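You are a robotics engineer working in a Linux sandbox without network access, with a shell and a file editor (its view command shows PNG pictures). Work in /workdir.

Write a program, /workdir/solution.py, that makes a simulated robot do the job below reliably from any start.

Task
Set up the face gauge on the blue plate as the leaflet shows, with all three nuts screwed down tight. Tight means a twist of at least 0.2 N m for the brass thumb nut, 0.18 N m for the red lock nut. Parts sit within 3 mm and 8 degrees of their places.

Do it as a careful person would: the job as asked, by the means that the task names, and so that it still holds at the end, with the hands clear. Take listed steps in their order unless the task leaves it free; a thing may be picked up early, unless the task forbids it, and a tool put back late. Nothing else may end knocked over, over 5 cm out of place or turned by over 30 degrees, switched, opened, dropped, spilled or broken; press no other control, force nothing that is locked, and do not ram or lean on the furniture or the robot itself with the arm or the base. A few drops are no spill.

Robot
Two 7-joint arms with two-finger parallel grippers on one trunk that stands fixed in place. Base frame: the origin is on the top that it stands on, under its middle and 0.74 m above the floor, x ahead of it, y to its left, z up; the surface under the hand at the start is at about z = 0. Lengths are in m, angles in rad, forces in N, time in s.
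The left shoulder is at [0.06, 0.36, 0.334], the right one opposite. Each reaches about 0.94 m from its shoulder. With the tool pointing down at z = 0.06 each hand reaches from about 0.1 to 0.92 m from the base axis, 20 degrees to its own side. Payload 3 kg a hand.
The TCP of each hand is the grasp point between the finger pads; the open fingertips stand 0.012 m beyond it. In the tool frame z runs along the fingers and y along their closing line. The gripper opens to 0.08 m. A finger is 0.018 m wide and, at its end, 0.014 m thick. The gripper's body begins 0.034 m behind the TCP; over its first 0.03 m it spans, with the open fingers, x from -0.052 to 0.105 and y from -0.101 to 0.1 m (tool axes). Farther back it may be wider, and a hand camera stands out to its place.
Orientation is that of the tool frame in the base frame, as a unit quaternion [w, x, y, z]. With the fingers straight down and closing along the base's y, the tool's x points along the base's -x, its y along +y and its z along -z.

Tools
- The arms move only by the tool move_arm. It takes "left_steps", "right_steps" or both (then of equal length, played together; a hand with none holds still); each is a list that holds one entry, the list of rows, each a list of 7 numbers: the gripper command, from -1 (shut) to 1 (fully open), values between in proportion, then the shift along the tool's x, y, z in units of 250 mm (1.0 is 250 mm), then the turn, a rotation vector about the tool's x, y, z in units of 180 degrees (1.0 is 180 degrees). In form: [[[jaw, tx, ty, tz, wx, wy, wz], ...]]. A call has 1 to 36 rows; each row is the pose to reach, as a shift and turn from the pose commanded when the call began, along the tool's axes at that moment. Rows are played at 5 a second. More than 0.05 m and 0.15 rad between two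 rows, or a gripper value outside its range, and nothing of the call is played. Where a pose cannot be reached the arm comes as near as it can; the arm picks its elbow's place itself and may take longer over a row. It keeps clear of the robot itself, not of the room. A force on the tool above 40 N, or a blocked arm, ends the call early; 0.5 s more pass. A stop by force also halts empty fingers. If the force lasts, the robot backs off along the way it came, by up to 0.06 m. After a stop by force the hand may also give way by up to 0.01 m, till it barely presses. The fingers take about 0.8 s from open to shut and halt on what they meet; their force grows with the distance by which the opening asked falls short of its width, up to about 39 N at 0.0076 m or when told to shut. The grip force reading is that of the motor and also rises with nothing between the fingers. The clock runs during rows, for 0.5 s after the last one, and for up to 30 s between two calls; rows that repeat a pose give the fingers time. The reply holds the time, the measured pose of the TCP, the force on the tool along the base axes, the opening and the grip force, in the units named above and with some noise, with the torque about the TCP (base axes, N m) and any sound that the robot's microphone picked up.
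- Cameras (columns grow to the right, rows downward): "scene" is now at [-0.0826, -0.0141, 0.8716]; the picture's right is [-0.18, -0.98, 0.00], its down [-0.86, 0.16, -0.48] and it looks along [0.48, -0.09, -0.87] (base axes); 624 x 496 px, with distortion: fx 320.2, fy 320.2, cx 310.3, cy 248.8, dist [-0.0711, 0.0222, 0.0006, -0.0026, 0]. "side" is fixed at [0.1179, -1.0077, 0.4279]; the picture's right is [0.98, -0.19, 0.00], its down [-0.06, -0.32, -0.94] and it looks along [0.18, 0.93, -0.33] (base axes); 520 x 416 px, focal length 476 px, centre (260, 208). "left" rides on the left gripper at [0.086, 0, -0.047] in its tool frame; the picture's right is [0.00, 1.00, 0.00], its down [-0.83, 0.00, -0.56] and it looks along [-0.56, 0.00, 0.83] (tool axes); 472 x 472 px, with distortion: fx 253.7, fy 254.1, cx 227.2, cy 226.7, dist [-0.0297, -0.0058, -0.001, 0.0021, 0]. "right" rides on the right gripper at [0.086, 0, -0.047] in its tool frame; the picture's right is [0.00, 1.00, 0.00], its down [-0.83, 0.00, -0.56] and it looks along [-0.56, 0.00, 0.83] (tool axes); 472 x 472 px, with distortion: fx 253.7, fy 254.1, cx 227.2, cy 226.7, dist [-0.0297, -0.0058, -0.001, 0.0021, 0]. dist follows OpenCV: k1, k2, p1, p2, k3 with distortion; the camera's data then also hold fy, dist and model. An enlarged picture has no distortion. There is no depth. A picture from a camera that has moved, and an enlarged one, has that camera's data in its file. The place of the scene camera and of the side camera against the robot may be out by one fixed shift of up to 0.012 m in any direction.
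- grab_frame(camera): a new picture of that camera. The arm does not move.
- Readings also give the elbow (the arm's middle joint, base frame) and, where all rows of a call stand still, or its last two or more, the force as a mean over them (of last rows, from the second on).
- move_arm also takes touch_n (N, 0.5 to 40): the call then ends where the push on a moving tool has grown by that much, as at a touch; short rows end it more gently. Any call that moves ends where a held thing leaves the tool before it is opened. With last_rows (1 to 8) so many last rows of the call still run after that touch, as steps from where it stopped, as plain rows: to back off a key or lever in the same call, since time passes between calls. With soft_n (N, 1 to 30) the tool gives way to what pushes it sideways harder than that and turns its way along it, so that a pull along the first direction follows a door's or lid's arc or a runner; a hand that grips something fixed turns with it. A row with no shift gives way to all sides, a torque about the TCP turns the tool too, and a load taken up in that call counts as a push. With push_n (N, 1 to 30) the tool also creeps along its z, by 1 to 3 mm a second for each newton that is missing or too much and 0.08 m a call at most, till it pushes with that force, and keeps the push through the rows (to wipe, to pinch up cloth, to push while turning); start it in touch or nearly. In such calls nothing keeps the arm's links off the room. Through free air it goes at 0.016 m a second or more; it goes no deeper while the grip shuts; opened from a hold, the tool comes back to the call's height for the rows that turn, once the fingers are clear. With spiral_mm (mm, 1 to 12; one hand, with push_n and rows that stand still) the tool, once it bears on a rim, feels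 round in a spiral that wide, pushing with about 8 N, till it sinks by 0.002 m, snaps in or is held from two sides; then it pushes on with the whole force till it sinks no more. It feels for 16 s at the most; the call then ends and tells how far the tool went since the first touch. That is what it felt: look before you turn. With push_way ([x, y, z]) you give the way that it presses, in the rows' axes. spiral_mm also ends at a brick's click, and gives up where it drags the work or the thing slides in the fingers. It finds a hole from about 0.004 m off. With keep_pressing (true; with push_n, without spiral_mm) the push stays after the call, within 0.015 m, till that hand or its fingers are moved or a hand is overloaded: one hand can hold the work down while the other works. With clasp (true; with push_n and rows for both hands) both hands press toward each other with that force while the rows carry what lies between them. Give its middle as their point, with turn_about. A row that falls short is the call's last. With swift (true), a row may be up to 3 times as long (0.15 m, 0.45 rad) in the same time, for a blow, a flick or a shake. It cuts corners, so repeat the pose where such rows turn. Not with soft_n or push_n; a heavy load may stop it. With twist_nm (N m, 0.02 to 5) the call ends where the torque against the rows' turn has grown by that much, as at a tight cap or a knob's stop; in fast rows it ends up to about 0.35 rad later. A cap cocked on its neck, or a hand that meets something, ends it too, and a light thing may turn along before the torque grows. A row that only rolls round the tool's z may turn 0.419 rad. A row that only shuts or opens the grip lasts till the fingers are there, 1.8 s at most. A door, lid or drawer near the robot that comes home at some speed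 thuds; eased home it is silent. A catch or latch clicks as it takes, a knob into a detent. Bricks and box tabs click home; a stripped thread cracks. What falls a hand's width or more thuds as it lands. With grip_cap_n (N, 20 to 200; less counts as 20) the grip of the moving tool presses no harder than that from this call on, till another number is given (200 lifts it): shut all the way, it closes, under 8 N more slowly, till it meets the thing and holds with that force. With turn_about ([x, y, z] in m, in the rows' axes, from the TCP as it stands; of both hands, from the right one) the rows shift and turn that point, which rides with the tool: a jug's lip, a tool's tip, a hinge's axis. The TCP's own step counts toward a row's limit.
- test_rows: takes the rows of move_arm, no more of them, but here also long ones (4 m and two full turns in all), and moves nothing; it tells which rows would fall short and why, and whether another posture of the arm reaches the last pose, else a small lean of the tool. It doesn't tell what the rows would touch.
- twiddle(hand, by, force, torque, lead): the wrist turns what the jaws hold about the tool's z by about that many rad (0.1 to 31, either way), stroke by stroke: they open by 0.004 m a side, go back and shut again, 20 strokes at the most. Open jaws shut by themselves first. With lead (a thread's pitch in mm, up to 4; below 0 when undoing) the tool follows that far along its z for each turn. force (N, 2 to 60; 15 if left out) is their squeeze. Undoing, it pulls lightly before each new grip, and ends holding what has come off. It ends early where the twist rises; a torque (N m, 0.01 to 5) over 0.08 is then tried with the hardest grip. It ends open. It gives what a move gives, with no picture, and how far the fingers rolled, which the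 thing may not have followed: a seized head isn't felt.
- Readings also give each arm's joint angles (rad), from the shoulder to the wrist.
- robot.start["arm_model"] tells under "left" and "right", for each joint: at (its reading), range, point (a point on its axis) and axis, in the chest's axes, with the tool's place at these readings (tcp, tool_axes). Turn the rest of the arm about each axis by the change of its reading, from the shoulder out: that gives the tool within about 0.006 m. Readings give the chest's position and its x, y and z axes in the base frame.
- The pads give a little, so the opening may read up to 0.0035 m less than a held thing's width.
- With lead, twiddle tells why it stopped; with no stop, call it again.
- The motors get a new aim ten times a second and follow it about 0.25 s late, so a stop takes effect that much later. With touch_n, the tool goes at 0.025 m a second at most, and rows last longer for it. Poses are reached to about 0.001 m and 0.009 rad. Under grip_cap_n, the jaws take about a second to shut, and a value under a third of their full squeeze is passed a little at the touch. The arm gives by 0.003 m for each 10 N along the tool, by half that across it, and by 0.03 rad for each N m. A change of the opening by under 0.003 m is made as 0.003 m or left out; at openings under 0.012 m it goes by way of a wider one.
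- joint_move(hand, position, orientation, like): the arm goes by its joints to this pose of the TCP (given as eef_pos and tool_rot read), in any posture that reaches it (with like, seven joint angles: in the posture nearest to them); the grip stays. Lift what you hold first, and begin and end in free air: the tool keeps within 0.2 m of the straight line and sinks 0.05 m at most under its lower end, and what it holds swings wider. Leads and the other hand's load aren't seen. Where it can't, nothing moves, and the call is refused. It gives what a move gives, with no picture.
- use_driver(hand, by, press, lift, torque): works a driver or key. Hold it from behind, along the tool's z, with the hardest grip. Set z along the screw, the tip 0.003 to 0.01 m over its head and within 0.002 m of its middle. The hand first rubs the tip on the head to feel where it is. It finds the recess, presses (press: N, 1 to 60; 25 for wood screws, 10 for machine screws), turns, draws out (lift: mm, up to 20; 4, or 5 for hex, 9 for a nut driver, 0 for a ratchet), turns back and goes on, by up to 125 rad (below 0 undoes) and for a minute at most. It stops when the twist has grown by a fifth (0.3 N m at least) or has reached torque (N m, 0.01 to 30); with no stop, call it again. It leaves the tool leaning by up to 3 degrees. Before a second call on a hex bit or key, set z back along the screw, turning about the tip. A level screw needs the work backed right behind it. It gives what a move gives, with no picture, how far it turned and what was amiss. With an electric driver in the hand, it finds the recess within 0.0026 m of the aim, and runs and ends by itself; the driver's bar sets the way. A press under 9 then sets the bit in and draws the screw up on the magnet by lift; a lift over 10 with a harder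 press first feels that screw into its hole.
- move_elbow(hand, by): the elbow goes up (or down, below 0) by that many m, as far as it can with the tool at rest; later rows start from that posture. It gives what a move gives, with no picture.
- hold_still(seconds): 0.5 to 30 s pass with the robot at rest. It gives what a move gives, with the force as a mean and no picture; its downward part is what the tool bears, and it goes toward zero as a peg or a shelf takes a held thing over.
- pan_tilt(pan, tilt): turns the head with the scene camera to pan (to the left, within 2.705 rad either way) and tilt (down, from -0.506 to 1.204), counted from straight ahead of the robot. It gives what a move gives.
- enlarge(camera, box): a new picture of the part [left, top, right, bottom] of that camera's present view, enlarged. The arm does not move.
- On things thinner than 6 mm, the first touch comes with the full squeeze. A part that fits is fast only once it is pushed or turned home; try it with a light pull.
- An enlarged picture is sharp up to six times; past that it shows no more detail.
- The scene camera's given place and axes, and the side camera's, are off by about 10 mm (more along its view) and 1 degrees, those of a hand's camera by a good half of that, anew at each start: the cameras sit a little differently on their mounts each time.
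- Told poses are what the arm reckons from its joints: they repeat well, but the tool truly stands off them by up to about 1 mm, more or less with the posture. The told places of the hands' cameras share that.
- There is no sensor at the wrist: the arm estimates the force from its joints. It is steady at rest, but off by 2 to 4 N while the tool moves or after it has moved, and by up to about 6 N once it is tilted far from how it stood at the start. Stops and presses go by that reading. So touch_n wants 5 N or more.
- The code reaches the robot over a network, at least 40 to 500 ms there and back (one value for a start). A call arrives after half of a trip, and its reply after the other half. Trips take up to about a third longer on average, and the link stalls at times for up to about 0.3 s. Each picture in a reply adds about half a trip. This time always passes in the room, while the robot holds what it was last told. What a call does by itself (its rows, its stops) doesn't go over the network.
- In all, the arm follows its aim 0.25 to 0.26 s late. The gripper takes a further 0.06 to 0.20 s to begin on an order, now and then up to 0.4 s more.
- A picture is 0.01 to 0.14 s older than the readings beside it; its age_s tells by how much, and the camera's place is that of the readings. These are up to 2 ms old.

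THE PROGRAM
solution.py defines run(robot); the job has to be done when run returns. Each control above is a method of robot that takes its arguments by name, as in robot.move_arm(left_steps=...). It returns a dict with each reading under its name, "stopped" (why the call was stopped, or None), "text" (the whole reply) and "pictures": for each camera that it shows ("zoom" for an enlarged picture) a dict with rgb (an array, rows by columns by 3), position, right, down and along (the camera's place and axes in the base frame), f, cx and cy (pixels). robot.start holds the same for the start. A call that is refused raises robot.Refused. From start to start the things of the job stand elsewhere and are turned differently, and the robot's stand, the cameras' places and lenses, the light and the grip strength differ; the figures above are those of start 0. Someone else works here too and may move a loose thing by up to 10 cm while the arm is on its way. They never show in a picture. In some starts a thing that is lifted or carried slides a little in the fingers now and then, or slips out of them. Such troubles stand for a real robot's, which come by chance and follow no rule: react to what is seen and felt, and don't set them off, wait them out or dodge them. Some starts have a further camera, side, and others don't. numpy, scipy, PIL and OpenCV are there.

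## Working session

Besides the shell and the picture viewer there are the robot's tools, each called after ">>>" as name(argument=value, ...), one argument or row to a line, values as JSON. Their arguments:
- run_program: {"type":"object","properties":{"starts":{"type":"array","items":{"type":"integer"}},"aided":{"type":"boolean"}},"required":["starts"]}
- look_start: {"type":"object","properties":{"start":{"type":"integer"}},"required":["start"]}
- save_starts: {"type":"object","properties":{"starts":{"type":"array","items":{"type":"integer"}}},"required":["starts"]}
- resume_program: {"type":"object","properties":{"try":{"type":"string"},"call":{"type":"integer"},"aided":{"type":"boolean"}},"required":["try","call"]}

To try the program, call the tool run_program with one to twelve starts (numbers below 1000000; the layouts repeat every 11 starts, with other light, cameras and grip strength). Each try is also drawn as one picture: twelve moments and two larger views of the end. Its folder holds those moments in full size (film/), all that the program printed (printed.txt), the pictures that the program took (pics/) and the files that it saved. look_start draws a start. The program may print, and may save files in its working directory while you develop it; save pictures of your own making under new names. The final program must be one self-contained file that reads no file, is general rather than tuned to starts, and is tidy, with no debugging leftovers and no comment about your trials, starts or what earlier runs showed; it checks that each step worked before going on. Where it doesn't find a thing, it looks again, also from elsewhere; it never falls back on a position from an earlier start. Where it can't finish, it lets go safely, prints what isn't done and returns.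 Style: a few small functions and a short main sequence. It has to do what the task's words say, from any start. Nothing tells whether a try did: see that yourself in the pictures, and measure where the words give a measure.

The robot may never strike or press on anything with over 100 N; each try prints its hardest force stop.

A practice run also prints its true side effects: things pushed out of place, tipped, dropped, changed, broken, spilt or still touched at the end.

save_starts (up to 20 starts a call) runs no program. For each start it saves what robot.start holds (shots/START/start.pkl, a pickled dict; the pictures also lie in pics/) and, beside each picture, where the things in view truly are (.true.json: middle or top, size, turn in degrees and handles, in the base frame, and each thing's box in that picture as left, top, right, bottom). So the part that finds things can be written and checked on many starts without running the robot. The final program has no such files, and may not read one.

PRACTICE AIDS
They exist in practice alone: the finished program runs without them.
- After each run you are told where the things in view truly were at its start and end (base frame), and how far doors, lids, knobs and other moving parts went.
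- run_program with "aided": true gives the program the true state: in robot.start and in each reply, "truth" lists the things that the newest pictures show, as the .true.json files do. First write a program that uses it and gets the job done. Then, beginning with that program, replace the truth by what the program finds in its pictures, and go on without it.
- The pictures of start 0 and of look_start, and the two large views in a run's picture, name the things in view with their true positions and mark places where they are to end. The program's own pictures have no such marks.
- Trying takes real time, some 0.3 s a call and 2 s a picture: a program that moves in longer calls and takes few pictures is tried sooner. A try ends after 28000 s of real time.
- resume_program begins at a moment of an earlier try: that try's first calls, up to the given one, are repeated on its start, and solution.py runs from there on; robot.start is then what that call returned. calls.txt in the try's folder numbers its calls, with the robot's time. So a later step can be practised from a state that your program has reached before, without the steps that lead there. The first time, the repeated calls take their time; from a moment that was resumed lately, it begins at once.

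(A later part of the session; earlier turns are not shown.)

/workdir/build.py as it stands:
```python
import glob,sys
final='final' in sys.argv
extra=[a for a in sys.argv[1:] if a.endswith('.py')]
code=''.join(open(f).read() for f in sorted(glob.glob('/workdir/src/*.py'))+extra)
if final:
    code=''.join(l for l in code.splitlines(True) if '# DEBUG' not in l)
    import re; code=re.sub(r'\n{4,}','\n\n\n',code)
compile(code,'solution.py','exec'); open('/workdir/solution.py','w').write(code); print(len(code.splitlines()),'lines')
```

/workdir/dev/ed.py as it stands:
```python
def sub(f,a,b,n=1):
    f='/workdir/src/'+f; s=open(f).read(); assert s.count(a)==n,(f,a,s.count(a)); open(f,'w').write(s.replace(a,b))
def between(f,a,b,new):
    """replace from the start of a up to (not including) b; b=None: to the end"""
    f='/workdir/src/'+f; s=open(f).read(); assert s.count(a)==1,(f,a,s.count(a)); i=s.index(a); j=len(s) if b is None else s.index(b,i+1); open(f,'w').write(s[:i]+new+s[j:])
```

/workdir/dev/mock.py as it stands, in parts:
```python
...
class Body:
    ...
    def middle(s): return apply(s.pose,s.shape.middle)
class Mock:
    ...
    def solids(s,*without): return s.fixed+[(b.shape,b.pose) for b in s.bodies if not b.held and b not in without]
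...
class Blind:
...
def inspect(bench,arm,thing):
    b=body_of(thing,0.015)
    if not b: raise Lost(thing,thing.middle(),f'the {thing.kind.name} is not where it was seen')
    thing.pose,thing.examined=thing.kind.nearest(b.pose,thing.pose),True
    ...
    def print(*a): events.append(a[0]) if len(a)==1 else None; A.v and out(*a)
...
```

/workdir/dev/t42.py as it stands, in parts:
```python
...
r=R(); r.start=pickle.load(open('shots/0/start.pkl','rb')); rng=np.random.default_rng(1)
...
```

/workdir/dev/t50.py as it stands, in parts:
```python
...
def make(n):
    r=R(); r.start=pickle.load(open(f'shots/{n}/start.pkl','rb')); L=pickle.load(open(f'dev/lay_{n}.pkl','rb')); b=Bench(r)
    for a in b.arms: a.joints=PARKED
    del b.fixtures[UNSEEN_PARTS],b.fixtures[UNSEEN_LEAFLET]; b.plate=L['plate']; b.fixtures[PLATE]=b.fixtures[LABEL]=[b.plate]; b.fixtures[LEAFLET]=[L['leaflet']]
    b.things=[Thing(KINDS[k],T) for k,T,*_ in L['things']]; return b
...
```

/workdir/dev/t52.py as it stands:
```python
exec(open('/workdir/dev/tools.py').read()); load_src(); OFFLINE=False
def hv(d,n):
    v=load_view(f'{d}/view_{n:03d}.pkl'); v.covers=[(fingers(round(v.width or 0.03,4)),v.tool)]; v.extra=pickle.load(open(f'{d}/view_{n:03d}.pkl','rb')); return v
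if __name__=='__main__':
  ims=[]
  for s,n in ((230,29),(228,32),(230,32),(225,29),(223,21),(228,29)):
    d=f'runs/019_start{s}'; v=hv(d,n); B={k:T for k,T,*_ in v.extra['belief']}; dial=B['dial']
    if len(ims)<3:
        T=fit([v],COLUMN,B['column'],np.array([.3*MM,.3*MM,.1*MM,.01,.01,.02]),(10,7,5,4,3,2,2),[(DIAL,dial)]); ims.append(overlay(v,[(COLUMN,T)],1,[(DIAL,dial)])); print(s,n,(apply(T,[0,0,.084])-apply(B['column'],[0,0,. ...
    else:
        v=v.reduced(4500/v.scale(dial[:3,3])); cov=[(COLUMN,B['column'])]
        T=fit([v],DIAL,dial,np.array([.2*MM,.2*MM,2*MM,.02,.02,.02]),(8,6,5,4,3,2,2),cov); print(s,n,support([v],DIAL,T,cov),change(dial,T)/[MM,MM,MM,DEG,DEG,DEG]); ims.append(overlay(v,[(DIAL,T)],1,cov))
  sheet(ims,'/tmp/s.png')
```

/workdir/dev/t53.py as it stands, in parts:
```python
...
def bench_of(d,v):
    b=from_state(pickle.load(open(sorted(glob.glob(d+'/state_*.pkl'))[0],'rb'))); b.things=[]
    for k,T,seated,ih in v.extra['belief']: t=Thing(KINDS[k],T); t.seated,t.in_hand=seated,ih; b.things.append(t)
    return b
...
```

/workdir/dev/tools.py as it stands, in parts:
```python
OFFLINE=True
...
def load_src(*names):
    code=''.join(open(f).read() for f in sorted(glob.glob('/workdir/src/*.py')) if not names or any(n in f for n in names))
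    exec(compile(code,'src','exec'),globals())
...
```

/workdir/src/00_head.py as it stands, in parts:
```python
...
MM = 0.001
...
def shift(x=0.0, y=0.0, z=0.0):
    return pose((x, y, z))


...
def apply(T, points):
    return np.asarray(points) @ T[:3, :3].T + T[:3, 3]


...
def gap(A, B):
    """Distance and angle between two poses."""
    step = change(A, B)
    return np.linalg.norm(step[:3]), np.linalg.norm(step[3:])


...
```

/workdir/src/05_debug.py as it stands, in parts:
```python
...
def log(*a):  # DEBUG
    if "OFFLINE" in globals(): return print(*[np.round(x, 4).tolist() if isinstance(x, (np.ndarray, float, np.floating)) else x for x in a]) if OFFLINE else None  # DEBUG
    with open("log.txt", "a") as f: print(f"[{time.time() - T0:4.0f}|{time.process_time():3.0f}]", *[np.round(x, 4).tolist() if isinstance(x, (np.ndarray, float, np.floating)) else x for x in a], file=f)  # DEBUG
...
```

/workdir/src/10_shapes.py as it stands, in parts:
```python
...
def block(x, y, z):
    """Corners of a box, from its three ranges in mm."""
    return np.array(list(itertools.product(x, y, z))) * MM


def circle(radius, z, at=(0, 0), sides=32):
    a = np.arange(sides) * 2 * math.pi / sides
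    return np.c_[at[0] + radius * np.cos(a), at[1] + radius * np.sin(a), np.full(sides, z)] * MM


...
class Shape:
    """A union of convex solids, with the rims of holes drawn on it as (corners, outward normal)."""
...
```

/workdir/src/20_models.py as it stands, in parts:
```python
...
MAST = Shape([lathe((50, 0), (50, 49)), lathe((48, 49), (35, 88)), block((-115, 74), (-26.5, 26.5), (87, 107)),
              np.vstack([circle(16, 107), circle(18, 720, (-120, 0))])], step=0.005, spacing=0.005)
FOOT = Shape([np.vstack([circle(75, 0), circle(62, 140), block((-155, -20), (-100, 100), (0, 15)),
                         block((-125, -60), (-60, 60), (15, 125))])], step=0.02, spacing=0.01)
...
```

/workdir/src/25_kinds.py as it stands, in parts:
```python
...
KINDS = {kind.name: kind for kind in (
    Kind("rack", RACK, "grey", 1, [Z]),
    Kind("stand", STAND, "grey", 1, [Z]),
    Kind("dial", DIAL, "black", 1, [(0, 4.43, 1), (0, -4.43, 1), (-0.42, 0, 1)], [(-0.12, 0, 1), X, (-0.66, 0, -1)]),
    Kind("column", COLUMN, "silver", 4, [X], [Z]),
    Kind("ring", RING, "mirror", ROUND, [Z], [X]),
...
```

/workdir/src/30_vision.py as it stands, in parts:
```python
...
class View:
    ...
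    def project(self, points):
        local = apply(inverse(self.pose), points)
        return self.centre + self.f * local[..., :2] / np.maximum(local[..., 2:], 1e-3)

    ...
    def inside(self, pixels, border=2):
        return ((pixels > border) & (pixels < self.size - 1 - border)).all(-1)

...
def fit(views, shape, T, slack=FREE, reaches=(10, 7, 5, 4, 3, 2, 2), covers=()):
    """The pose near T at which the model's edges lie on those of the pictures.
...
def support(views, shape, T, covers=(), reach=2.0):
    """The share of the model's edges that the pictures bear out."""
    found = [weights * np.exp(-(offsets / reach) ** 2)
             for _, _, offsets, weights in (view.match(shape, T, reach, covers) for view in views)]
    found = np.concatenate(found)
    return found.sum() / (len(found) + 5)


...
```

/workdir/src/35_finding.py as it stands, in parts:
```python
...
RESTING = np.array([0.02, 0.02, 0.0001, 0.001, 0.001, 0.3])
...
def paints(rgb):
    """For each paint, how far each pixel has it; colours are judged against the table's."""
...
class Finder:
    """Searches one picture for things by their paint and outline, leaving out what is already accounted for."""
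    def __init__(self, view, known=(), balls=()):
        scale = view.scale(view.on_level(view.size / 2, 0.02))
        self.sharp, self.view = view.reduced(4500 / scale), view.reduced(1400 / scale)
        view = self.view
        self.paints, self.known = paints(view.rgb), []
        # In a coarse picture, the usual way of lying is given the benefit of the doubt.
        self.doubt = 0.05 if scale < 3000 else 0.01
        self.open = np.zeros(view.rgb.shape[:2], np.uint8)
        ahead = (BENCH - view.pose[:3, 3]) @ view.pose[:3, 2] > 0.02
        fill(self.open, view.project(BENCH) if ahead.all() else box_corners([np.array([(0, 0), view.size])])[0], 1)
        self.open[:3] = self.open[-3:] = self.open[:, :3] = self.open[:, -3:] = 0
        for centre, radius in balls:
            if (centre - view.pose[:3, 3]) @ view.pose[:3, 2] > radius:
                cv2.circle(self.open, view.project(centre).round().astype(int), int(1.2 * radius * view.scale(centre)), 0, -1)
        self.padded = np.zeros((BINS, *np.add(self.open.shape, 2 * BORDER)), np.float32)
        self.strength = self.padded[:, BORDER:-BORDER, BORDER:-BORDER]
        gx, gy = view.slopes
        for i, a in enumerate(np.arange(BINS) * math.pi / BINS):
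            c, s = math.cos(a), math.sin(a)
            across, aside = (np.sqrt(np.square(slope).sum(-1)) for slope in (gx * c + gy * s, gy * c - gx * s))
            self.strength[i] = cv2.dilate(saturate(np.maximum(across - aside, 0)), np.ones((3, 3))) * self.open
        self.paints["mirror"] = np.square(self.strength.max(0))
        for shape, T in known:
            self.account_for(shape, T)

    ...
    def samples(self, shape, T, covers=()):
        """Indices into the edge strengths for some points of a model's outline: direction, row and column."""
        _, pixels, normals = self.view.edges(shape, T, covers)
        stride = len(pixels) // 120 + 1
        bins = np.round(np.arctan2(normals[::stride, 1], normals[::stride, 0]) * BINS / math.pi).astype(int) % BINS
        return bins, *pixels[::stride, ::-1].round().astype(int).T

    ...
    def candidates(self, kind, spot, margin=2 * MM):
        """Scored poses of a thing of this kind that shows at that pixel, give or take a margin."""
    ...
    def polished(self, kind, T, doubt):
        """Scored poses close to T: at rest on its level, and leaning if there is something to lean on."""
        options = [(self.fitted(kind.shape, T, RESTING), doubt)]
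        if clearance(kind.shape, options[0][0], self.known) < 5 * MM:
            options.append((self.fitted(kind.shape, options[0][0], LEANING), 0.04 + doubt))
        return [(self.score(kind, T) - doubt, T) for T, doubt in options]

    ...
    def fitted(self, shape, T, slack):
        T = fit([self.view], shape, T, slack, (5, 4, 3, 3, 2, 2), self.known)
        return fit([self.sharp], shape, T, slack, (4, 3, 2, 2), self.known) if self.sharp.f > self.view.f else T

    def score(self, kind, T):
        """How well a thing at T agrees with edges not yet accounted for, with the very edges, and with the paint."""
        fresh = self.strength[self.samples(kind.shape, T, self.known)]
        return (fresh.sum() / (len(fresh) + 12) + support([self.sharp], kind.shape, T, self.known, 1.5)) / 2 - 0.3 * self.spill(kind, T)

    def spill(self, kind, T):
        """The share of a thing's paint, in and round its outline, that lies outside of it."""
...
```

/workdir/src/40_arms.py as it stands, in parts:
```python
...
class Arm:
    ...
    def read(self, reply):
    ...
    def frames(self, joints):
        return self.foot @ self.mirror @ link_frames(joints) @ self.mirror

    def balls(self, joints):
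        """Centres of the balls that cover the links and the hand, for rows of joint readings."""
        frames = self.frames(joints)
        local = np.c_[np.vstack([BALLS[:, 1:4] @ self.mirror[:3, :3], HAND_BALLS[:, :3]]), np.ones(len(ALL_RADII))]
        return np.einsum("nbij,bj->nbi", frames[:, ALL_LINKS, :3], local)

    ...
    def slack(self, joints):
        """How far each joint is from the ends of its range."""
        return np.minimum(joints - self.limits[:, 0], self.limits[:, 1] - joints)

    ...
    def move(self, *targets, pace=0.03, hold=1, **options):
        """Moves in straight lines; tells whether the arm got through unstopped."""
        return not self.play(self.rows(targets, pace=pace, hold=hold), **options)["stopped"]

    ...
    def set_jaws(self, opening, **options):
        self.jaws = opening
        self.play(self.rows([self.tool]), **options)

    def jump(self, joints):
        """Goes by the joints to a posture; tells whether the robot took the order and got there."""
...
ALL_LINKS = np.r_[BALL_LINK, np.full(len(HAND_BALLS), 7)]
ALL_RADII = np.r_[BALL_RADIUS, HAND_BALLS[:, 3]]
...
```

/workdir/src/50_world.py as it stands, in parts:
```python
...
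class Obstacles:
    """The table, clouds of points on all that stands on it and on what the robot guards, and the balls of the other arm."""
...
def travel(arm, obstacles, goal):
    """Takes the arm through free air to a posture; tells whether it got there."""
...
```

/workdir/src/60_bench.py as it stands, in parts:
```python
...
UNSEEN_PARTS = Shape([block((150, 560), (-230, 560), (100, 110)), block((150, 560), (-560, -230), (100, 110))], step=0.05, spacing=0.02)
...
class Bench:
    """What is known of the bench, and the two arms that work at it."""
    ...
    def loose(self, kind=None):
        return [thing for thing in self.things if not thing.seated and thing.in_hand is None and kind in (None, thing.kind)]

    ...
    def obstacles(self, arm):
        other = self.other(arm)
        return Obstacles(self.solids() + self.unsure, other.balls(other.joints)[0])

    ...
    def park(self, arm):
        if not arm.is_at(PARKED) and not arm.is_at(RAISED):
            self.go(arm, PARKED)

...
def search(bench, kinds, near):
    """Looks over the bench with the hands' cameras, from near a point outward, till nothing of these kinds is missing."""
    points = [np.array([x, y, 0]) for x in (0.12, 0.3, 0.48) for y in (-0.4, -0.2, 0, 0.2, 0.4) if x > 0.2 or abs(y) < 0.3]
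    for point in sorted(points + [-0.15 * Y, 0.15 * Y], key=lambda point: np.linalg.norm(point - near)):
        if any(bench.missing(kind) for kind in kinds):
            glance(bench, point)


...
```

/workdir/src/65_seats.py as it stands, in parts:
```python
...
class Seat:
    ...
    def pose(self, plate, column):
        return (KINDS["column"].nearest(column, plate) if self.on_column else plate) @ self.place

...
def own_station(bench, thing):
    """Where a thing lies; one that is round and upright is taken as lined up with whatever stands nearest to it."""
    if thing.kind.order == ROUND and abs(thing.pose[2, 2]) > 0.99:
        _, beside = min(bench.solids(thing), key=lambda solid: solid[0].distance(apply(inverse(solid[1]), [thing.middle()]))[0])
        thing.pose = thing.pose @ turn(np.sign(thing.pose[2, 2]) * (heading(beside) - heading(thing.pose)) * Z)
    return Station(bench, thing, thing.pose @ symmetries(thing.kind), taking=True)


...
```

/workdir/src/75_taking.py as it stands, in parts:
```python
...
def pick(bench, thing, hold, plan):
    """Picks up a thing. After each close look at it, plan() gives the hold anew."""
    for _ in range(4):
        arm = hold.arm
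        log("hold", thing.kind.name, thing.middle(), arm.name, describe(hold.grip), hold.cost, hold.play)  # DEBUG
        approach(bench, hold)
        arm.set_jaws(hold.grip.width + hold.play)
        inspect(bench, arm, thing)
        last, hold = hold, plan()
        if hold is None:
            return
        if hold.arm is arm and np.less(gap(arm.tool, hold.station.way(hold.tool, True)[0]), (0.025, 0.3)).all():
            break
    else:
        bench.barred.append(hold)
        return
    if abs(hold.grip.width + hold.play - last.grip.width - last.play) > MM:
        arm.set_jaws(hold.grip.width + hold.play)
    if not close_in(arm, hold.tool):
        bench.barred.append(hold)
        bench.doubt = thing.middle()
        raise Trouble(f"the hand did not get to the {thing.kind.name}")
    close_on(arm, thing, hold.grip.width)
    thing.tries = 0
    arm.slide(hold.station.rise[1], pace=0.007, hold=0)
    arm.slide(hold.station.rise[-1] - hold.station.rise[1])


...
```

```bash
cd /workdir && export OMP_NUM_THREADS=1; cat > dev/t63.py <<'EOF'
# features of all options in recorded inspect views
exec(open('/workdir/dev/t53.py').read().split("if __name__=='__main__':\n  S=")[0]); OFFLINE=False; import re
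TRUE={'button':'rest button','pilot':'centring pilot','ring':'green-banded ring','sleeve':'riser sleeve','clamp':'strap clamp','column':'square column','dial':'dial gauge','brass nut':'brass thumb nut','red nut':'red lock nut'}
def inspections(pattern):
    for d in sorted(glob.glob(pattern)):
        if not glob.glob(d+'/state_*.pkl'): continue
        for l in open(d+'/log.txt'):
            m=re.search(r'\] inspect (\d+) ([a-z ]+) \[',l)
            if m:
                v=hv(d,int(m[1])); b=bench_of(d,v); kind=KINDS[m[2]]
                th=min(b.loose(kind),key=lambda t:np.linalg.norm(v.project(t.middle())-v.size/2))
                tr=[t for t in v.extra['truth'] or [] if t['name']==TRUE[m[2]]]
                yield d,v,b,th,min(tr,key=lambda t:np.linalg.norm(th.middle()-t['centre']),default=None)
def features(f,kind,T):
    fresh=f.strength[f.samples(kind.shape,T,f.known)]
    return fresh.sum()/(len(fresh)+12),support([f.sharp],kind.shape,T,f.known,1.5),f.spill(kind,T)
if __name__=='__main__':
  out=[]
  for d,v,b,th,tr in inspections(sys.argv[1]):
    f=Finder(v,b.solids(th)); kind=th.kind
    options=f.polished(kind,th.pose,0)+f.candidates(kind,f.view.project(th.middle()).astype(int),0.012)
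    rows=[]
    for s,T in options:
        best=max((fit([f.sharp],kind.shape,shift(x,y)@T,RESTING,(6,4,3,2,2),f.known) for x,y in ((0,0),(.002,0),(-.002,0),(0,.002),(0,-.002))),key=lambda T:support([f.sharp],kind.shape,T,f.known,1.5))
        rows.append((s,T,features(f,kind,T),best,features(f,kind,best)))
    empty=[]
    for dx,dy in ((0.03,0),(-0.03,0),(0,0.03),(0,-0.03)):
        P=shift(dx*(1+th.shape.radius/.03)/1.5,dy*(1+th.shape.radius/.03)/1.5)@th.pose
        if v.inside(v.project(apply(P,th.shape.middle)),40):
            g=Finder(v,b.solids())
            for s,T in g.polished(kind,P,0)[:1]:
                best=max((fit([g.sharp],kind.shape,shift(x,y)@T,RESTING,(6,4,3,2,2),g.known) for x,y in ((0,0),(.002,0),(-.002,0),(0,.002),(0,-.002))),key=lambda T:support([g.sharp],kind.shape,T,g.known,1.5))
                empty.append((s,features(g,kind,best)))
    out.append((d,v.number,kind.name,tr,rows,empty))
  pickle.dump(out,open(sys.argv[2],'wb'))
EOF
(python dev/t63.py 'runs/023_start22[35]' /tmp/f1.pkl & python dev/t63.py 'runs/023_start22[67]' /tmp/f2.pkl; wait; python dev/t63.py 'runs/019_*' /tmp/f3.pkl); cat > dev/t64.py <<'EOF'
exec(open('/workdir/dev/tools.py').read()); load_src(); OFFLINE=False
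D=sum((pickle.load(open(f,'rb')) for f in sorted(glob.glob('/tmp/f?.pkl'))),[])
for d,n,name,tr,rows,empty in D:
    sh=KINDS[name].shape; rows=sorted(rows,key=lambda r:-r[4][1]); top=rows[0]
    other=[r for r in rows if np.linalg.norm(apply(r[3],sh.middle)-apply(top[3],sh.middle))>0.002 or abs(r[3][2,2]-top[3][2,2])>0.3]
    F=lambda f:'%.2f %.2f %.2f'%f
    print(d[5:8],d[-3:],n,name[:6].ljust(6),'err %4.1f'%(np.linalg.norm(apply(top[3],sh.middle)-tr['centre'])*1000 if tr else -1),'old %.2f'%max(r[0] for r in rows),'|',F(top[4]),'| 2nd',F(other[0][4]) if other else '-','| empty',F(max((e[1] for e in empty),key=lambda f:f[1])) if empty else '-')
EOF
python dev/t64.py
```

```text
023 223 8 button err  0.6 old 0.70 | 0.70 0.70 0.00 | 2nd 0.51 0.27 0.01 | empty 0.15 0.03 1.00
023 223 13 button err  2.9 old 0.43 | 0.42 0.55 0.20 | 2nd 0.31 0.22 0.28 | empty 0.15 0.09 0.29
023 223 18 button err  1.3 old 0.51 | 0.54 0.61 0.19 | 2nd 0.66 0.36 0.20 | empty 0.02 0.48 0.29
023 223 19 button err  1.3 old 0.41 | 0.55 0.58 0.28 | 2nd 0.71 0.32 0.31 | empty 0.02 0.52 0.35
023 223 25 button err  1.1 old 0.52 | 0.54 0.62 0.20 | 2nd 0.62 0.34 0.20 | empty 0.02 0.56 0.40
023 223 26 button err  1.2 old 0.44 | 0.54 0.60 0.27 | 2nd 0.69 0.34 0.30 | empty 0.02 0.40 0.20
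023 223 32 button err  1.3 old 0.52 | 0.53 0.62 0.21 | 2nd 0.66 0.38 0.22 | empty 0.02 0.26 0.28
023 223 33 button err  1.1 old 0.48 | 0.53 0.59 0.27 | 2nd 0.66 0.34 0.30 | empty 0.02 0.57 0.40
023 223 34 button err  1.0 old 0.53 | 0.58 0.61 0.21 | 2nd 0.63 0.39 0.22 | empty 0.02 0.57 0.33
023 223 35 button err  1.2 old 0.47 | 0.54 0.57 0.26 | 2nd 0.54 0.33 0.27 | empty 0.02 0.34 0.18
023 223 36 button err  1.2 old 0.47 | 0.55 0.56 0.26 | 2nd 0.51 0.32 0.26 | empty 0.02 0.55 0.36
023 223 44 pilot  err  1.2 old 0.78 | 0.83 0.73 0.00 | 2nd - | empty 0.24 0.31 0.00
023 223 46 pilot  err  0.6 old 0.78 | 0.80 0.76 0.00 | 2nd 0.58 0.25 0.04 | empty 0.22 0.10 0.01
023 223 47 sleeve err  1.6 old 0.75 | 0.78 0.74 0.01 | 2nd 0.60 0.24 0.36 | empty 0.08 0.05 0.89
023 225 8 button err  1.0 old 0.67 | 0.67 0.66 0.02 | 2nd 0.54 0.31 0.02 | empty 0.24 0.10 0.89
023 225 13 button err  0.5 old 0.74 | 0.72 0.76 0.01 | 2nd 0.73 0.37 0.01 | empty 0.07 0.05 0.62
023 225 18 button err  0.5 old 0.65 | 0.61 0.69 0.01 | 2nd 0.55 0.27 0.01 | empty 0.19 0.07 0.39
023 225 23 pilot  err  0.4 old 0.86 | 0.82 0.91 0.00 | 2nd - | empty 0.12 0.09 0.01
023 225 28 ring   err  0.8 old 0.77 | 0.86 0.81 0.21 | 2nd 0.53 0.19 0.18 | empty 0.04 0.07 0.11
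023 225 33 sleeve err  0.6 old 0.76 | 0.79 0.74 0.04 | 2nd 0.62 0.21 0.36 | empty 0.04 0.05 0.28
023 225 38 sleeve err  0.6 old 0.75 | 0.77 0.71 0.00 | 2nd 0.55 0.19 0.39 | empty 0.13 0.07 0.90
023 225 43 clamp  err  0.7 old 0.83 | 0.89 0.79 0.00 | 2nd 0.83 0.67 0.00 | empty 0.14 0.08 0.00
023 225 48 clamp  err  0.9 old 0.85 | 0.87 0.83 0.00 | 2nd 0.84 0.71 0.00 | empty 0.07 0.07 0.00
023 225 53 brass  err  0.6 old 0.82 | 0.87 0.77 0.00 | 2nd 0.74 0.34 0.00 | empty 0.05 0.08 0.05
023 225 58 brass  err  0.9 old 0.82 | 0.87 0.79 0.00 | 2nd 0.72 0.31 0.00 | empty 0.15 0.06 0.30
023 225 63 column err  1.2 old 0.74 | 0.75 0.81 0.00 | 2nd - | empty 0.04 0.11 0.01
023 225 68 dial   err  1.3 old 0.75 | 0.83 0.70 0.02 | 2nd - | empty 0.10 0.08 0.00
023 225 75 red nu err  0.7 old 0.82 | 0.88 0.76 0.00 | 2nd 0.76 0.34 0.00 | empty 0.12 0.09 0.04
023 225 76 red nu err  0.6 old 0.82 | 0.87 0.79 0.00 | 2nd 0.69 0.37 0.00 | empty 0.24 0.17 0.00
023 225 78 red nu err  0.7 old 0.84 | 0.88 0.82 0.00 | 2nd 0.76 0.39 0.00 | empty 0.04 0.08 0.04
023 226 8 button err  2.1 old 0.68 | 0.56 0.79 0.00 | 2nd 0.49 0.26 0.27 | empty 0.17 0.12 0.99
023 226 13 button err  0.5 old 0.59 | 0.68 0.64 0.26 | 2nd 0.68 0.34 0.23 | empty 0.21 0.09 0.23
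023 226 18 button err  0.9 old 0.65 | 0.67 0.65 0.00 | 2nd 0.53 0.26 0.01 | empty 0.05 0.02 1.00
023 226 23 pilot  err  0.7 old 0.84 | 0.84 0.85 0.00 | 2nd 0.61 0.26 0.03 | empty 0.10 0.06 0.15
023 226 25 pilot  err  0.4 old 0.75 | 0.80 0.71 0.01 | 2nd 0.66 0.31 0.08 | empty 0.09 0.30 0.00
023 226 33 ring   err  1.9 old 0.73 | 0.87 0.73 0.20 | 2nd - | empty 0.04 0.06 0.07
023 226 38 sleeve err  0.9 old 0.63 | 0.73 0.62 0.16 | 2nd 0.59 0.22 0.41 | empty 0.12 0.06 0.32
023 226 40 sleeve err  1.0 old 0.71 | 0.73 0.68 0.01 | 2nd 0.61 0.17 0.30 | empty 0.20 0.10 0.41
023 226 45 sleeve err  1.8 old 0.69 | 0.79 0.74 0.26 | 2nd 0.73 0.19 0.56 | empty 0.18 0.09 0.81
023 226 53 clamp  err  1.5 old 0.78 | 0.87 0.70 0.02 | 2nd 0.82 0.58 0.02 | empty 0.16 0.07 0.04
023 226 58 clamp  err  0.8 old 0.77 | 0.81 0.73 0.00 | 2nd 0.75 0.58 0.00 | empty 0.05 0.08 0.04
023 226 59 clamp  err  0.8 old 0.81 | 0.87 0.76 0.00 | 2nd 0.82 0.63 0.01 | empty 0.05 0.07 0.04
023 226 61 clamp  err  0.7 old 0.84 | 0.86 0.82 0.01 | 2nd 0.83 0.69 0.01 | empty 0.07 0.11 0.02
023 226 66 brass  err  0.8 old 0.77 | 0.86 0.69 0.00 | 2nd 0.72 0.28 0.00 | empty 0.16 0.07 0.03
023 226 71 brass  err  0.6 old 0.79 | 0.87 0.73 0.00 | 2nd 0.72 0.29 0.00 | empty 0.14 0.08 0.08
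023 226 76 column err  2.0 old 0.73 | 0.77 0.78 0.00 | 2nd 0.53 0.28 0.00 | empty 0.07 0.14 0.00
023 226 81 dial   err  0.5 old 0.68 | 0.77 0.61 0.01 | 2nd 0.68 0.38 0.01 | empty 0.15 0.07 0.05
023 226 91 red nu err  0.6 old 0.83 | 0.88 0.79 0.00 | 2nd 0.75 0.32 0.00 | empty 0.06 0.09 0.10
023 226 92 red nu err  1.3 old 0.82 | 0.88 0.78 0.00 | 2nd 0.75 0.38 0.00 | empty 0.11 0.09 0.04
023 226 94 red nu err  0.8 old 0.83 | 0.88 0.79 0.00 | 2nd 0.75 0.35 0.00 | empty 0.04 0.05 0.02
023 227 8 button err  0.5 old 0.72 | 0.72 0.71 0.00 | 2nd 0.53 0.23 0.13 | empty 0.12 0.09 0.03
023 227 9 button err  0.6 old 0.77 | 0.83 0.71 0.00 | 2nd 0.59 0.28 0.00 | empty 0.01 0.01 1.00
023 227 10 button err  0.7 old 0.72 | 0.72 0.72 0.00 | 2nd 0.49 0.29 0.25 | empty 0.12 0.12 0.01
023 227 15 button err  0.5 old 0.73 | 0.75 0.71 0.00 | 2nd 0.60 0.28 0.01 | empty 0.16 0.15 0.57
023 227 20 button err  0.7 old 0.68 | 0.70 0.66 0.00 | 2nd 0.47 0.19 0.06 | empty 0.08 0.10 1.00
023 227 25 pilot  err  1.0 old 0.83 | 0.82 0.85 0.00 | 2nd 0.54 0.30 0.08 | empty 0.08 0.08 0.00
023 227 30 ring   err  0.6 old 0.74 | 0.86 0.73 0.20 | 2nd - | empty 0.05 0.07 0.02
023 227 31 ring   err  0.5 old 0.72 | 0.84 0.72 0.19 | 2nd - | empty 0.05 0.07 0.07
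023 227 33 ring   err  0.5 old 0.71 | 0.79 0.76 0.20 | 2nd 0.54 0.21 0.18 | empty 0.06 0.07 0.02
023 227 38 sleeve err  0.7 old 0.69 | 0.75 0.71 0.12 | 2nd 0.57 0.20 0.42 | empty 0.09 0.05 1.00
023 227 43 sleeve err  0.6 old 0.80 | 0.83 0.80 0.04 | 2nd 0.66 0.25 0.29 | empty 0.13 0.09 0.05
023 227 48 clamp  err  0.7 old 0.84 | 0.87 0.82 0.01 | 2nd 0.82 0.68 0.01 | empty 0.06 0.12 0.03
023 227 53 clamp  err  0.6 old 0.85 | 0.86 0.84 0.00 | 2nd 0.80 0.71 0.00 | empty 0.13 0.11 0.05
023 227 58 brass  err  0.6 old 0.81 | 0.85 0.77 0.00 | 2nd 0.73 0.30 0.00 | empty 0.12 0.09 0.03
023 227 63 brass  err  0.9 old 0.84 | 0.88 0.82 0.00 | 2nd 0.79 0.38 0.00 | empty 0.06 0.05 0.22
023 227 68 column err  1.9 old 0.70 | 0.74 0.75 0.00 | 2nd 0.73 0.64 0.00 | empty 0.04 0.07 0.00
023 227 73 dial   err  1.1 old 0.70 | 0.67 0.76 0.00 | 2nd - | empty 0.10 0.18 0.00
023 227 80 red nu err  1.2 old 0.84 | 0.88 0.80 0.00 | 2nd 0.72 0.33 0.00 | empty 0.07 0.05 0.18
019 223 10 column err  1.3 old 0.70 | 0.72 0.72 0.02 | 2nd 0.43 0.25 0.02 | empty 0.10 0.12 0.00
019 223 15 dial   err  1.0 old 0.75 | 0.82 0.75 0.00 | 2nd - | empty 0.06 0.09 0.00
019 223 31 dial   err 137.4 old 0.20 | 0.16 0.29 0.04 | 2nd 0.25 0.27 0.04 | empty 0.18 0.12 0.01
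019 225 18 column err  1.2 old 0.75 | 0.77 0.81 0.00 | 2nd 0.57 0.30 0.01 | empty 0.08 0.11 0.00
019 225 23 dial   err  0.9 old 0.77 | 0.85 0.71 0.00 | 2nd - | empty 0.16 0.09 0.00
019 225 30 red nu err  0.6 old 0.81 | 0.87 0.77 0.00 | 2nd 0.77 0.33 0.00 | empty 0.12 0.09 0.06
019 228 15 column err  2.6 old 0.70 | 0.71 0.77 0.00 | 2nd 0.71 0.67 0.00 | empty 0.06 0.09 0.00
019 228 20 dial   err  0.7 old 0.74 | 0.81 0.72 0.10 | 2nd - | empty 0.08 0.08 0.57
019 228 21 dial   err  0.6 old 0.78 | 0.84 0.76 0.06 | 2nd - | empty 0.07 0.06 0.01
019 228 23 dial   err  0.8 old 0.80 | 0.86 0.76 0.05 | 2nd - | empty 0.08 0.11 0.61
019 228 30 red nu err  0.8 old 0.82 | 0.88 0.78 0.00 | 2nd 0.73 0.31 0.00 | empty 0.05 0.05 0.21
019 230 15 column err  1.6 old 0.74 | 0.76 0.79 0.00 | 2nd 0.46 0.27 0.00 | empty 0.08 0.12 0.00
019 230 20 dial   err  0.4 old 0.73 | 0.85 0.66 0.09 | 2nd - | empty 0.13 0.10 0.07
019 230 27 red nu err  0.6 old 0.81 | 0.87 0.75 0.00 | 2nd 0.71 0.30 0.00 | empty 0.18 0.06 0.02
```

```bash
cd /workdir && export OMP_NUM_THREADS=1; python - <<'EOF'
exec(open('/workdir/dev/ed.py').read())
sub('35_finding.py','''        self.paints, self.known = paints(view.rgb), []
        # In a coarse picture, the usual way of lying is given the benefit of the doubt.
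        self.doubt = 0.05 if scale < 3000 else 0.01
''','''        self.paints, self.known, self.close = paints(view.rgb), [], scale > 3000
        # In a coarse picture, the usual way of lying is given the benefit of the doubt.
        self.doubt = 0.01 if self.close else 0.05
''')
sub('35_finding.py','''        return fit([self.sharp], shape, T, slack, (4, 3, 2, 2), self.known) if self.sharp.f > self.view.f else T
''','''        if not self.close:
            return fit([self.sharp], shape, T, slack, (4, 3, 2, 2), self.known) if self.sharp.f > self.view.f else T
        fits = [fit([self.sharp], shape, pose(step) @ T, slack, (6, 4, 3, 2, 2), self.known) for step in (0 * Z, *circle(2, 0, sides=4))]
        return max(fits, key=lambda T: support([self.sharp], shape, T, self.known, 1.5))
''')
sub('35_finding.py','''        return (fresh.sum() / (len(fresh) + 12) + support([self.sharp], kind.shape, T, self.known, 1.5)) / 2 - 0.3 * self.spill(kind, T)
''','''        marks = fresh.sum() / (len(fresh) + 12), support([self.sharp], kind.shape, T, self.known, 1.5), -self.spill(kind, T)
        return np.dot(marks, (0.3, 0.7, 0.1) if self.close else (0.5, 0.5, 0.3))
''')
sub('75_taking.py','''    """Picks up a thing. After each close look at it, plan() gives the hold anew."""''','''    """Picks up a thing. Where a close look shows that the hold will not do, plan() gives one anew."""''')
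sub('75_taking.py','''        inspect(bench, arm, thing)
        last, hold = hold, plan()
''','''        last, expected = hold, thing.pose
        inspect(bench, arm, thing)
        as_expected = np.less(gap(expected, thing.pose), (5 * MM, 0.2)).all()
        hold = as_expected and own_station(bench, thing).hold(arm, last.grip, last.cost + 2) or plan()
''')
EOF
cat > dev/t65.py <<'EOF'
exec(open('/workdir/dev/t50.py').read().split("if __name__")[0]); import re
b=make(3); seen=set()
def feats(arm,a,c):
    s=np.linspace(0,1,41)[:,None]; J=a+s*(c-a); B=arm.balls(J); tools=arm.frames(J)[:,-1]; line=tools[0,:3,3]+s*(tools[-1,:3,3]-tools[0,:3,3])
    sp=np.linalg.norm(B[:,:,None]-B[:,None],axis=-1)-ALL_RADII[:,None]-ALL_RADII[None]
    def g(m1,m2):
        x=sp[:,m1][:,:,m2].min((1,2)); return '%4d@%.1f'%(x.min()*1000,x.argmin()/40)
    L=ALL_LINKS; fx=Obstacles([(MAST,np.eye(4))]+[(FOOT,x.foot) for x in b.arms])
    pole=(cKDTree(MAST.cloud).query(B[:,L>=2])[0]-ALL_RADII[L>=2]).min(1); foot=(fx.clouds[1][0].query(B[:,L>=3])[0]-ALL_RADII[L>=3]).min(1)
    return f"dev {np.linalg.norm(tools[:,:3,3]-line,axis=1).max():.2f} sink {line[:,2].min()-tools[:,2,3].min():.2f} hand-01 {g(L==7,L<2)} wrist-01 {g((L>=5)&(L<7),L<2)} fore-01 {g((L==4),L<2)} hand-2 {g(L==7,L==2)} hand-4 {g(L==7,L==4)} pole {pole.min()*1000:4.0f}@{pole.argmin()/40:.1f} foot {foot.min()*1000:4.0f}@{foot.argmin()/40:.1f} slack {arm.slack(c).min():.2f}"
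if __name__=='__main__':
  for f in sorted(glob.glob('runs/*/log.txt')):
    for l in open(f):
        m=re.search(r'(left|right) refused (.*?) (\[.*?\]) (\[.*?\])',l)
        if m:
            a,c=np.array(eval(m[3])),np.array(eval(m[4])); key=(f,tuple(c))
            if key in seen: continue
            seen.add(key); print(f[5:8],m[1][0],m[2][:14],c.round(1).tolist(),feats(b.arms[m[1]=='right'],a,c))
EOF
python dev/t65.py
```

```text
023 l it found no wa [-0.8, 0.7, 1.7, 3.0, -1.1, 1.0, -2.5] dev 0.01 sink 0.00 hand-01  117@1.0 wrist-01   55@1.0 fore-01   -4@1.0 hand-2  343@0.0 hand-4   23@0.0 pole   35@0.8 foot  101@1.0 slack 0.04
023 l it found no wa [-0.8, 1.3, 1.7, 3.0, -1.2, 1.6, -2.4] dev 0.02 sink 0.00 hand-01  109@1.0 wrist-01   68@1.0 fore-01    0@1.0 hand-2  332@0.7 hand-4   23@0.0 pole   67@0.9 foot  105@1.0 slack 0.08
023 r it found no wa [0.7, -0.3, 0.1, 2.9, 0.1, 0.5, 0.2] dev 0.12 sink 0.01 hand-01   70@0.0 wrist-01   61@0.0 fore-01   33@0.2 hand-2  306@0.0 hand-4   34@0.0 pole  185@1.0 foot   68@0.0 slack 0.15
023 r it found no wa [1.0, -0.8, -0.9, 3.0, -1.0, 0.7, 0.5] dev 0.08 sink 0.00 hand-01   70@0.0 wrist-01   61@0.0 fore-01   10@0.6 hand-2  306@0.0 hand-4   34@0.0 pole  279@0.0 foot   68@0.0 slack 0.08
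023 r it found no wa [0.3, -1.4, -0.9, 3.0, -0.9, 1.3, 0.0] dev 0.12 sink 0.03 hand-01   66@1.0 wrist-01   69@1.0 fore-01    4@0.6 hand-2  300@0.0 hand-4   27@0.0 pole  269@0.0 foot  100@0.0 slack 0.03
023 r it found no wa [0.3, -1.3, -1.0, 2.9, -1.1, 1.2, 0.2] dev 0.11 sink 0.04 hand-01  105@1.0 wrist-01   89@1.0 fore-01   18@0.7 hand-2  319@0.0 hand-4   33@0.0 pole  283@0.0 foot  111@0.4 slack 0.11
023 r it found no wa [-0.1, -0.6, -0.0, 2.6, -0.0, 1.2, -1.8] dev 0.15 sink 0.01 hand-01  114@0.0 wrist-01   99@0.0 fore-01   70@0.2 hand-2  319@0.0 hand-4   14@0.7 pole  233@1.0 foot  138@0.0 slack 0.46
023 r it found no wa [0.4, -0.9, -1.2, 2.9, -1.2, 0.7, 0.2] dev 0.06 sink 0.02 hand-01  149@0.0 wrist-01   92@1.0 fore-01   25@0.9 hand-2  320@0.0 hand-4   33@0.0 pole  293@0.0 foot  134@0.6 slack 0.14
023 r it found no wa [0.8, -0.3, 0.0, 2.9, 0.0, 0.5, -0.2] dev 0.16 sink 0.00 hand-01  149@0.0 wrist-01  131@0.0 fore-01   69@0.3 hand-2  320@0.0 hand-4   27@1.0 pole  169@1.0 foot  152@0.4 slack 0.15
023 r it found no wa [0.3, -0.9, -1.2, 2.8, -1.1, 0.5, 0.2] dev 0.04 sink 0.01 hand-01  177@0.0 wrist-01  113@1.0 fore-01   49@0.9 hand-2  320@0.0 hand-4   37@0.0 pole  313@0.0 foot  160@0.6 slack 0.21
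023 r it found no wa [-0.2, -0.3, -0.6, 2.7, -1.0, 0.1, 0.3] dev 0.04 sink 0.02 hand-01  232@0.0 wrist-01  168@1.0 fore-01   90@0.5 hand-2  354@0.0 hand-4   48@0.0 pole  275@1.0 foot  185@0.6 slack 0.31
023 r it found no wa [0.1, -1.1, -0.2, 2.8, -0.2, 1.4, -1.7] dev 0.12 sink 0.02 hand-01   89@1.0 wrist-01  162@0.8 fore-01   92@0.3 hand-2  296@1.0 hand-4   14@0.7 pole  293@0.0 foot  196@0.2 slack 0.22
023 l it found no wa [0.7, -0.3, -0.1, 2.6, 0.6, 1.6, -0.5] dev 0.09 sink 0.00 hand-01  151@1.0 wrist-01  160@0.0 fore-01  104@0.0 hand-2  303@1.0 hand-4   18@1.0 pole   24@0.0 foot  151@0.0 slack 0.43
023 l it found no wa [-1.1, 0.7, 1.9, 2.9, -1.0, 0.8, 0.1] dev 0.05 sink 0.04 hand-01  153@1.0 wrist-01   99@1.0 fore-01   43@1.0 hand-2  387@0.8 hand-4   33@0.0 pole   67@0.4 foot  160@1.0 slack 0.17
023 l it found no wa [0.9, -0.1, 0.2, 2.7, 0.0, 0.5, -3.6] dev 0.03 sink 0.00 hand-01  275@1.0 wrist-01  209@1.0 fore-01  111@1.0 hand-2  402@0.2 hand-4   19@1.0 pole   89@0.7 foot   57@0.1 slack 0.03
```

```bash
cd /workdir && cat > dev/exp10.py <<'EOF'

def run(robot):
    bench = Bench(robot); out = []
    del bench.fixtures[UNSEEN_PARTS]; bench.fixtures[Shape([block((200, 560), (0, 400), (50, 60))], step=0.05, spacing=0.02)] = [np.eye(4)]
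    for arm in bench.arms:
        arm.move(shift(z=max(0, 0.42 - arm.tool[2, 3])) @ arm.tool, pace=0.04)
    for arm in bench.arms: bench.park(arm); arm.set_jaws(0.03)
    left, right = bench.arms
    def pieces(arm, c, depth):
        a = arm.joints.copy()
        if arm.jump(c): log("ok", depth, a.round(2), arm.joints.round(2), "off", np.abs(arm.joints - c).max()); return True
        if depth == 3: return False
        return pieces(arm, (a + c) / 2, depth + 1) and pieces(arm, c, depth + 1)
    for arm, a, c in ((right, [0.87, 0.19, -1.81, 2.53, -1.76, -0.28, 1.19], [-0.2, -0.31, -0.64, 2.73, -0.95, 0.12, 0.27]),
                      (right, [1.0, 0.26, -1.43, 2.81, -2.4, -0.39, 1.49], [0.69, -0.27, 0.14, 2.89, 0.08, 0.52, 0.23]),
                      (right, [1.04, 0.14, -1.88, 2.6, -2.2, -0.44, 1.51], [0.78, -0.27, 0.04, 2.89, 0.02, 0.52, -0.25]),
                      (right, [1.21, 0.17, -2.09, 2.71, -2.25, -0.42, 1.52], [-0.06, -0.6, -0.05, 2.58, -0.03, 1.17, -1.83]),
                      (left, [0.03, 0.03, 1.22, 2.52, 0.13, 0.88, -0.09], [-1.13, 0.72, 1.89, 2.87, -0.99, 0.84, 0.07]),
                      (left, [0.47, 0.82, 0.86, 1.87, -0.83, 0.86, -3.44], [0.92, -0.07, 0.2, 2.68, 0.02, 0.53, -3.62]),
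                      (left, [1.89, 0.17, -0.72, 2.74, -0.64, 0.09, 1.35], [0.71, -0.33, -0.08, 2.61, 0.59, 1.59, -0.53]),
                      (left, [-0.56, 1.03, 1.54, 2.43, -0.68, 1.28, -1.38], [-0.76, 0.72, 1.7, 3.0, -1.06, 0.95, -2.53])):
        a, c = np.array(a), np.array(c); log("CASE", arm.name, a, c)
        try: bench.park(bench.other(arm))
        except Trouble: log("no park")
        if not travel(arm, bench.obstacles(arm), a) and not pieces(arm, a, 0): log("skip"); continue
        log("at", arm.joints); log("RESULT", pieces(arm, c, 0))
EOF
python build.py dev/harness.py dev/exp10.py
```

```text
2226 lines
```

>>> run_program(
  starts=[225],
  aided=true,
)

```text
start 225: the program ran to its end; ended at 83 s after 31 calls; force stops 0; side effects: none; picture: runs/024_start225/film.png
truly, at the start (base frame, m): rest button middle [0.214, 0.1, 0.012], turned -4.0 degrees; rest button middle [0.346, 0.297, 0.012], turned 121.0 degrees; rest button middle [0.477, 0.212, 0.012], turned 95.0 degrees; centring pilot middle [0.089, 0.002, 0.025], turned 29.0 degrees; green-banded ring middle [0.434, -0.452, 0.008], turned 149.0 degrees; riser sleeve middle [0.425, -0.118, 0.014], turned -43.0 degrees; strap clamp middle [0.154, -0.019, 0.006], turned -12.0 degrees; riser sleeve middle [0.201, -0.167, 0.014], turned 101.0 degrees; strap clamp middle [0.298, -0.317, 0.006], turned -19.0 degrees; square column middle [0.319, 0.166, 0.056], turned -88.0 degrees; dial gauge middle [0.441, -0.036, 0.031], turned 84.0 degrees; brass thumb nut middle [0.352, -0.24, 0.008], turned -90.0 degrees; brass thumb nut middle [0.275, -0.407, 0.008], turned 63.0 degrees; red lock nut middle [0.085, -0.227, 0.008], turned 119.0 degrees; leaflet middle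 [0.609, -0.117, 0.133], turned -91.0 degrees; dial stand middle [0.425, 0.14, 0.025], turned -90.0 degrees
truly, at the end (base frame, m): rest button middle [0.214, 0.1, 0.012], turned -4.0 degrees; rest button middle [0.346, 0.297, 0.012], turned 121.0 degrees; rest button middle [0.477, 0.212, 0.012], turned 95.0 degrees; centring pilot middle [0.089, 0.002, 0.025], turned 29.0 degrees; green-banded ring middle [0.434, -0.452, 0.008], turned 149.0 degrees; riser sleeve middle [0.425, -0.118, 0.014], turned -43.0 degrees; strap clamp middle [0.154, -0.019, 0.006], turned -12.0 degrees; riser sleeve middle [0.201, -0.167, 0.014], turned 101.0 degrees; strap clamp middle [0.298, -0.317, 0.006], turned -19.0 degrees; square column middle [0.319, 0.166, 0.056], turned -88.0 degrees; dial gauge middle [0.441, -0.036, 0.031], turned 84.0 degrees; brass thumb nut middle [0.352, -0.24, 0.008], turned -90.0 degrees; brass thumb nut middle [0.275, -0.407, 0.008], turned 63.0 degrees; red lock nut middle [0.085, -0.227, 0.008], turned 119.0 degrees; pin rack middle [0.293, 0.181, 0.011], turned -88.0 degrees; dial stand middle [0.425, 0.14, 0.025], turned -90.0 degrees
```

```bash
cd /workdir && cut -c1-220 runs/024_start225/log.txt
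```

```text
[  10|  2] CASE right [0.87, 0.19, -1.81, 2.53, -1.76, -0.28, 1.19] [-0.2, -0.31, -0.64, 2.73, -0.95, 0.12, 0.27]
[  13|  2] at [0.859, 0.23, -1.806, 2.552, -1.672, -0.312, 1.114]
[  14|  2] ok 0 [0.86, 0.23, -1.81, 2.55, -1.67, -0.31, 1.11] [-0.22, -0.3, -0.62, 2.73, -0.94, 0.11, 0.26] off 0.023
[  14|  2] RESULT True
[  14|  2] CASE right [1.0, 0.26, -1.43, 2.81, -2.4, -0.39, 1.49] [0.69, -0.27, 0.14, 2.89, 0.08, 0.52, 0.23]
[  17|  2] at [1.025, 0.276, -1.468, 2.822, -2.354, -0.398, 1.433]
[  21|  2] ok 0 [1.02, 0.28, -1.47, 2.82, -2.35, -0.4, 1.43] [0.7, -0.27, 0.14, 2.89, 0.08, 0.51, 0.24] off 0.009
[  21|  2] RESULT True
[  21|  2] CASE right [1.04, 0.14, -1.88, 2.6, -2.2, -0.44, 1.51] [0.78, -0.27, 0.04, 2.89, 0.02, 0.52, -0.25]
[  25|  2] at [0.979, 0.199, -1.838, 2.625, -2.091, -0.482, 1.401]
[  27|  2] ok 0 [0.98, 0.2, -1.84, 2.62, -2.09, -0.48, 1.4] [0.77, -0.27, 0.05, 2.89, 0.02, 0.52, -0.25] off 0.007
[  27|  2] RESULT True
[  27|  2] CASE right [1.21, 0.17, -2.09, 2.71, -2.25, -0.42, 1.52] [-0.06, -0.6, -0.05, 2.58, -0.03, 1.17, -1.83]
[  31|  2] at [1.127, 0.215, -2.025, 2.728, -2.164, -0.452, 1.431]
[  35|  2] ok 0 [1.13, 0.22, -2.02, 2.73, -2.16, -0.45, 1.43] [-0.04, -0.6, -0.07, 2.58, -0.04, 1.17, -1.82] off 0.02
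[  35|  2] RESULT True
[  35|  2] CASE left [0.03, 0.03, 1.22, 2.52, 0.13, 0.88, -0.09] [-1.13, 0.72, 1.89, 2.87, -0.99, 0.84, 0.07]
[  42|  2] at [0.173, 0.021, 1.082, 2.52, 0.141, 0.878, -0.093]
[  45|  2] ok 0 [0.17, 0.02, 1.08, 2.52, 0.14, 0.88, -0.09] [-1.12, 0.73, 1.88, 2.87, -1.0, 0.84, 0.08] off 0.012
[  45|  2] RESULT True
[  45|  2] CASE left [0.47, 0.82, 0.86, 1.87, -0.83, 0.86, -3.44] [0.92, -0.07, 0.2, 2.68, 0.02, 0.53, -3.62]
[  50|  2] at [0.466, 0.826, 0.866, 1.866, -0.836, 0.869, -3.44]
[  52|  2] ok 0 [0.47, 0.83, 0.87, 1.87, -0.84, 0.87, -3.44] [0.82, -0.08, 0.3, 2.68, 0.04, 0.53, -3.63] off 0.098
[  52|  2] RESULT True
[  52|  2] CASE left [1.89, 0.17, -0.72, 2.74, -0.64, 0.09, 1.35] [0.71, -0.33, -0.08, 2.61, 0.59, 1.59, -0.53]
[  59|  3] at [1.888, 0.169, -0.721, 2.738, -0.665, 0.091, 1.368]
[  62|  3] ok 0 [1.89, 0.17, -0.72, 2.74, -0.66, 0.09, 1.37] [0.7, -0.33, -0.07, 2.61, 0.59, 1.59, -0.53] off 0.015
[  62|  3] RESULT True
[  62|  3] CASE left [-0.56, 1.03, 1.54, 2.43, -0.68, 1.28, -1.38] [-0.76, 0.72, 1.7, 3.0, -1.06, 0.95, -2.53]
[  65|  3] left jump short None [-0.0, -0.0, -0.4, 0.0, -0.3, 0.1] [-0.8, -0.03, 1.55, 2.54, 0.2, 1.63, -0.88] [-0.59, -0.01, 1.35, 2.54, 0.2, 1.63, -0.86] []
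[  68|  3] at [-0.56, 1.012, 1.539, 2.433, -0.667, 1.269, -1.388]
[  68|  3] left refused it found no way there; nothing [-0.56, 1.01, 1.54, 2.43, -0.67, 1.27, -1.39] [-0.76, 0.72, 1.7, 3.0, -1.06, 0.95, -2.53]
[  69|  3] ok 1 [-0.56, 1.01, 1.54, 2.43, -0.67, 1.27, -1.39] [-0.66, 0.87, 1.62, 2.72, -0.87, 1.11, -1.96] off 0.005
[  69|  3] left refused it found no way there; nothing [-0.66, 0.87, 1.62, 2.72, -0.87, 1.11, -1.96] [-0.76, 0.72, 1.7, 3.0, -1.06, 0.95, -2.53]
[  70|  3] ok 2 [-0.66, 0.87, 1.62, 2.72, -0.87, 1.11, -1.96] [-0.71, 0.81, 1.66, 2.86, -0.98, 1.04, -2.23] off 0.02
[  71|  3] left refused it found no way there; nothing [-0.71, 0.81, 1.66, 2.86, -0.98, 1.04, -2.23] [-0.76, 0.72, 1.7, 3.0, -1.06, 0.95, -2.53]
[  71|  3] left refused it found no way there; nothing [-0.71, 0.81, 1.66, 2.86, -0.98, 1.04, -2.23] [-0.74, 0.77, 1.68, 2.93, -1.02, 1.0, -2.38]
[  71|  3] RESULT False
```

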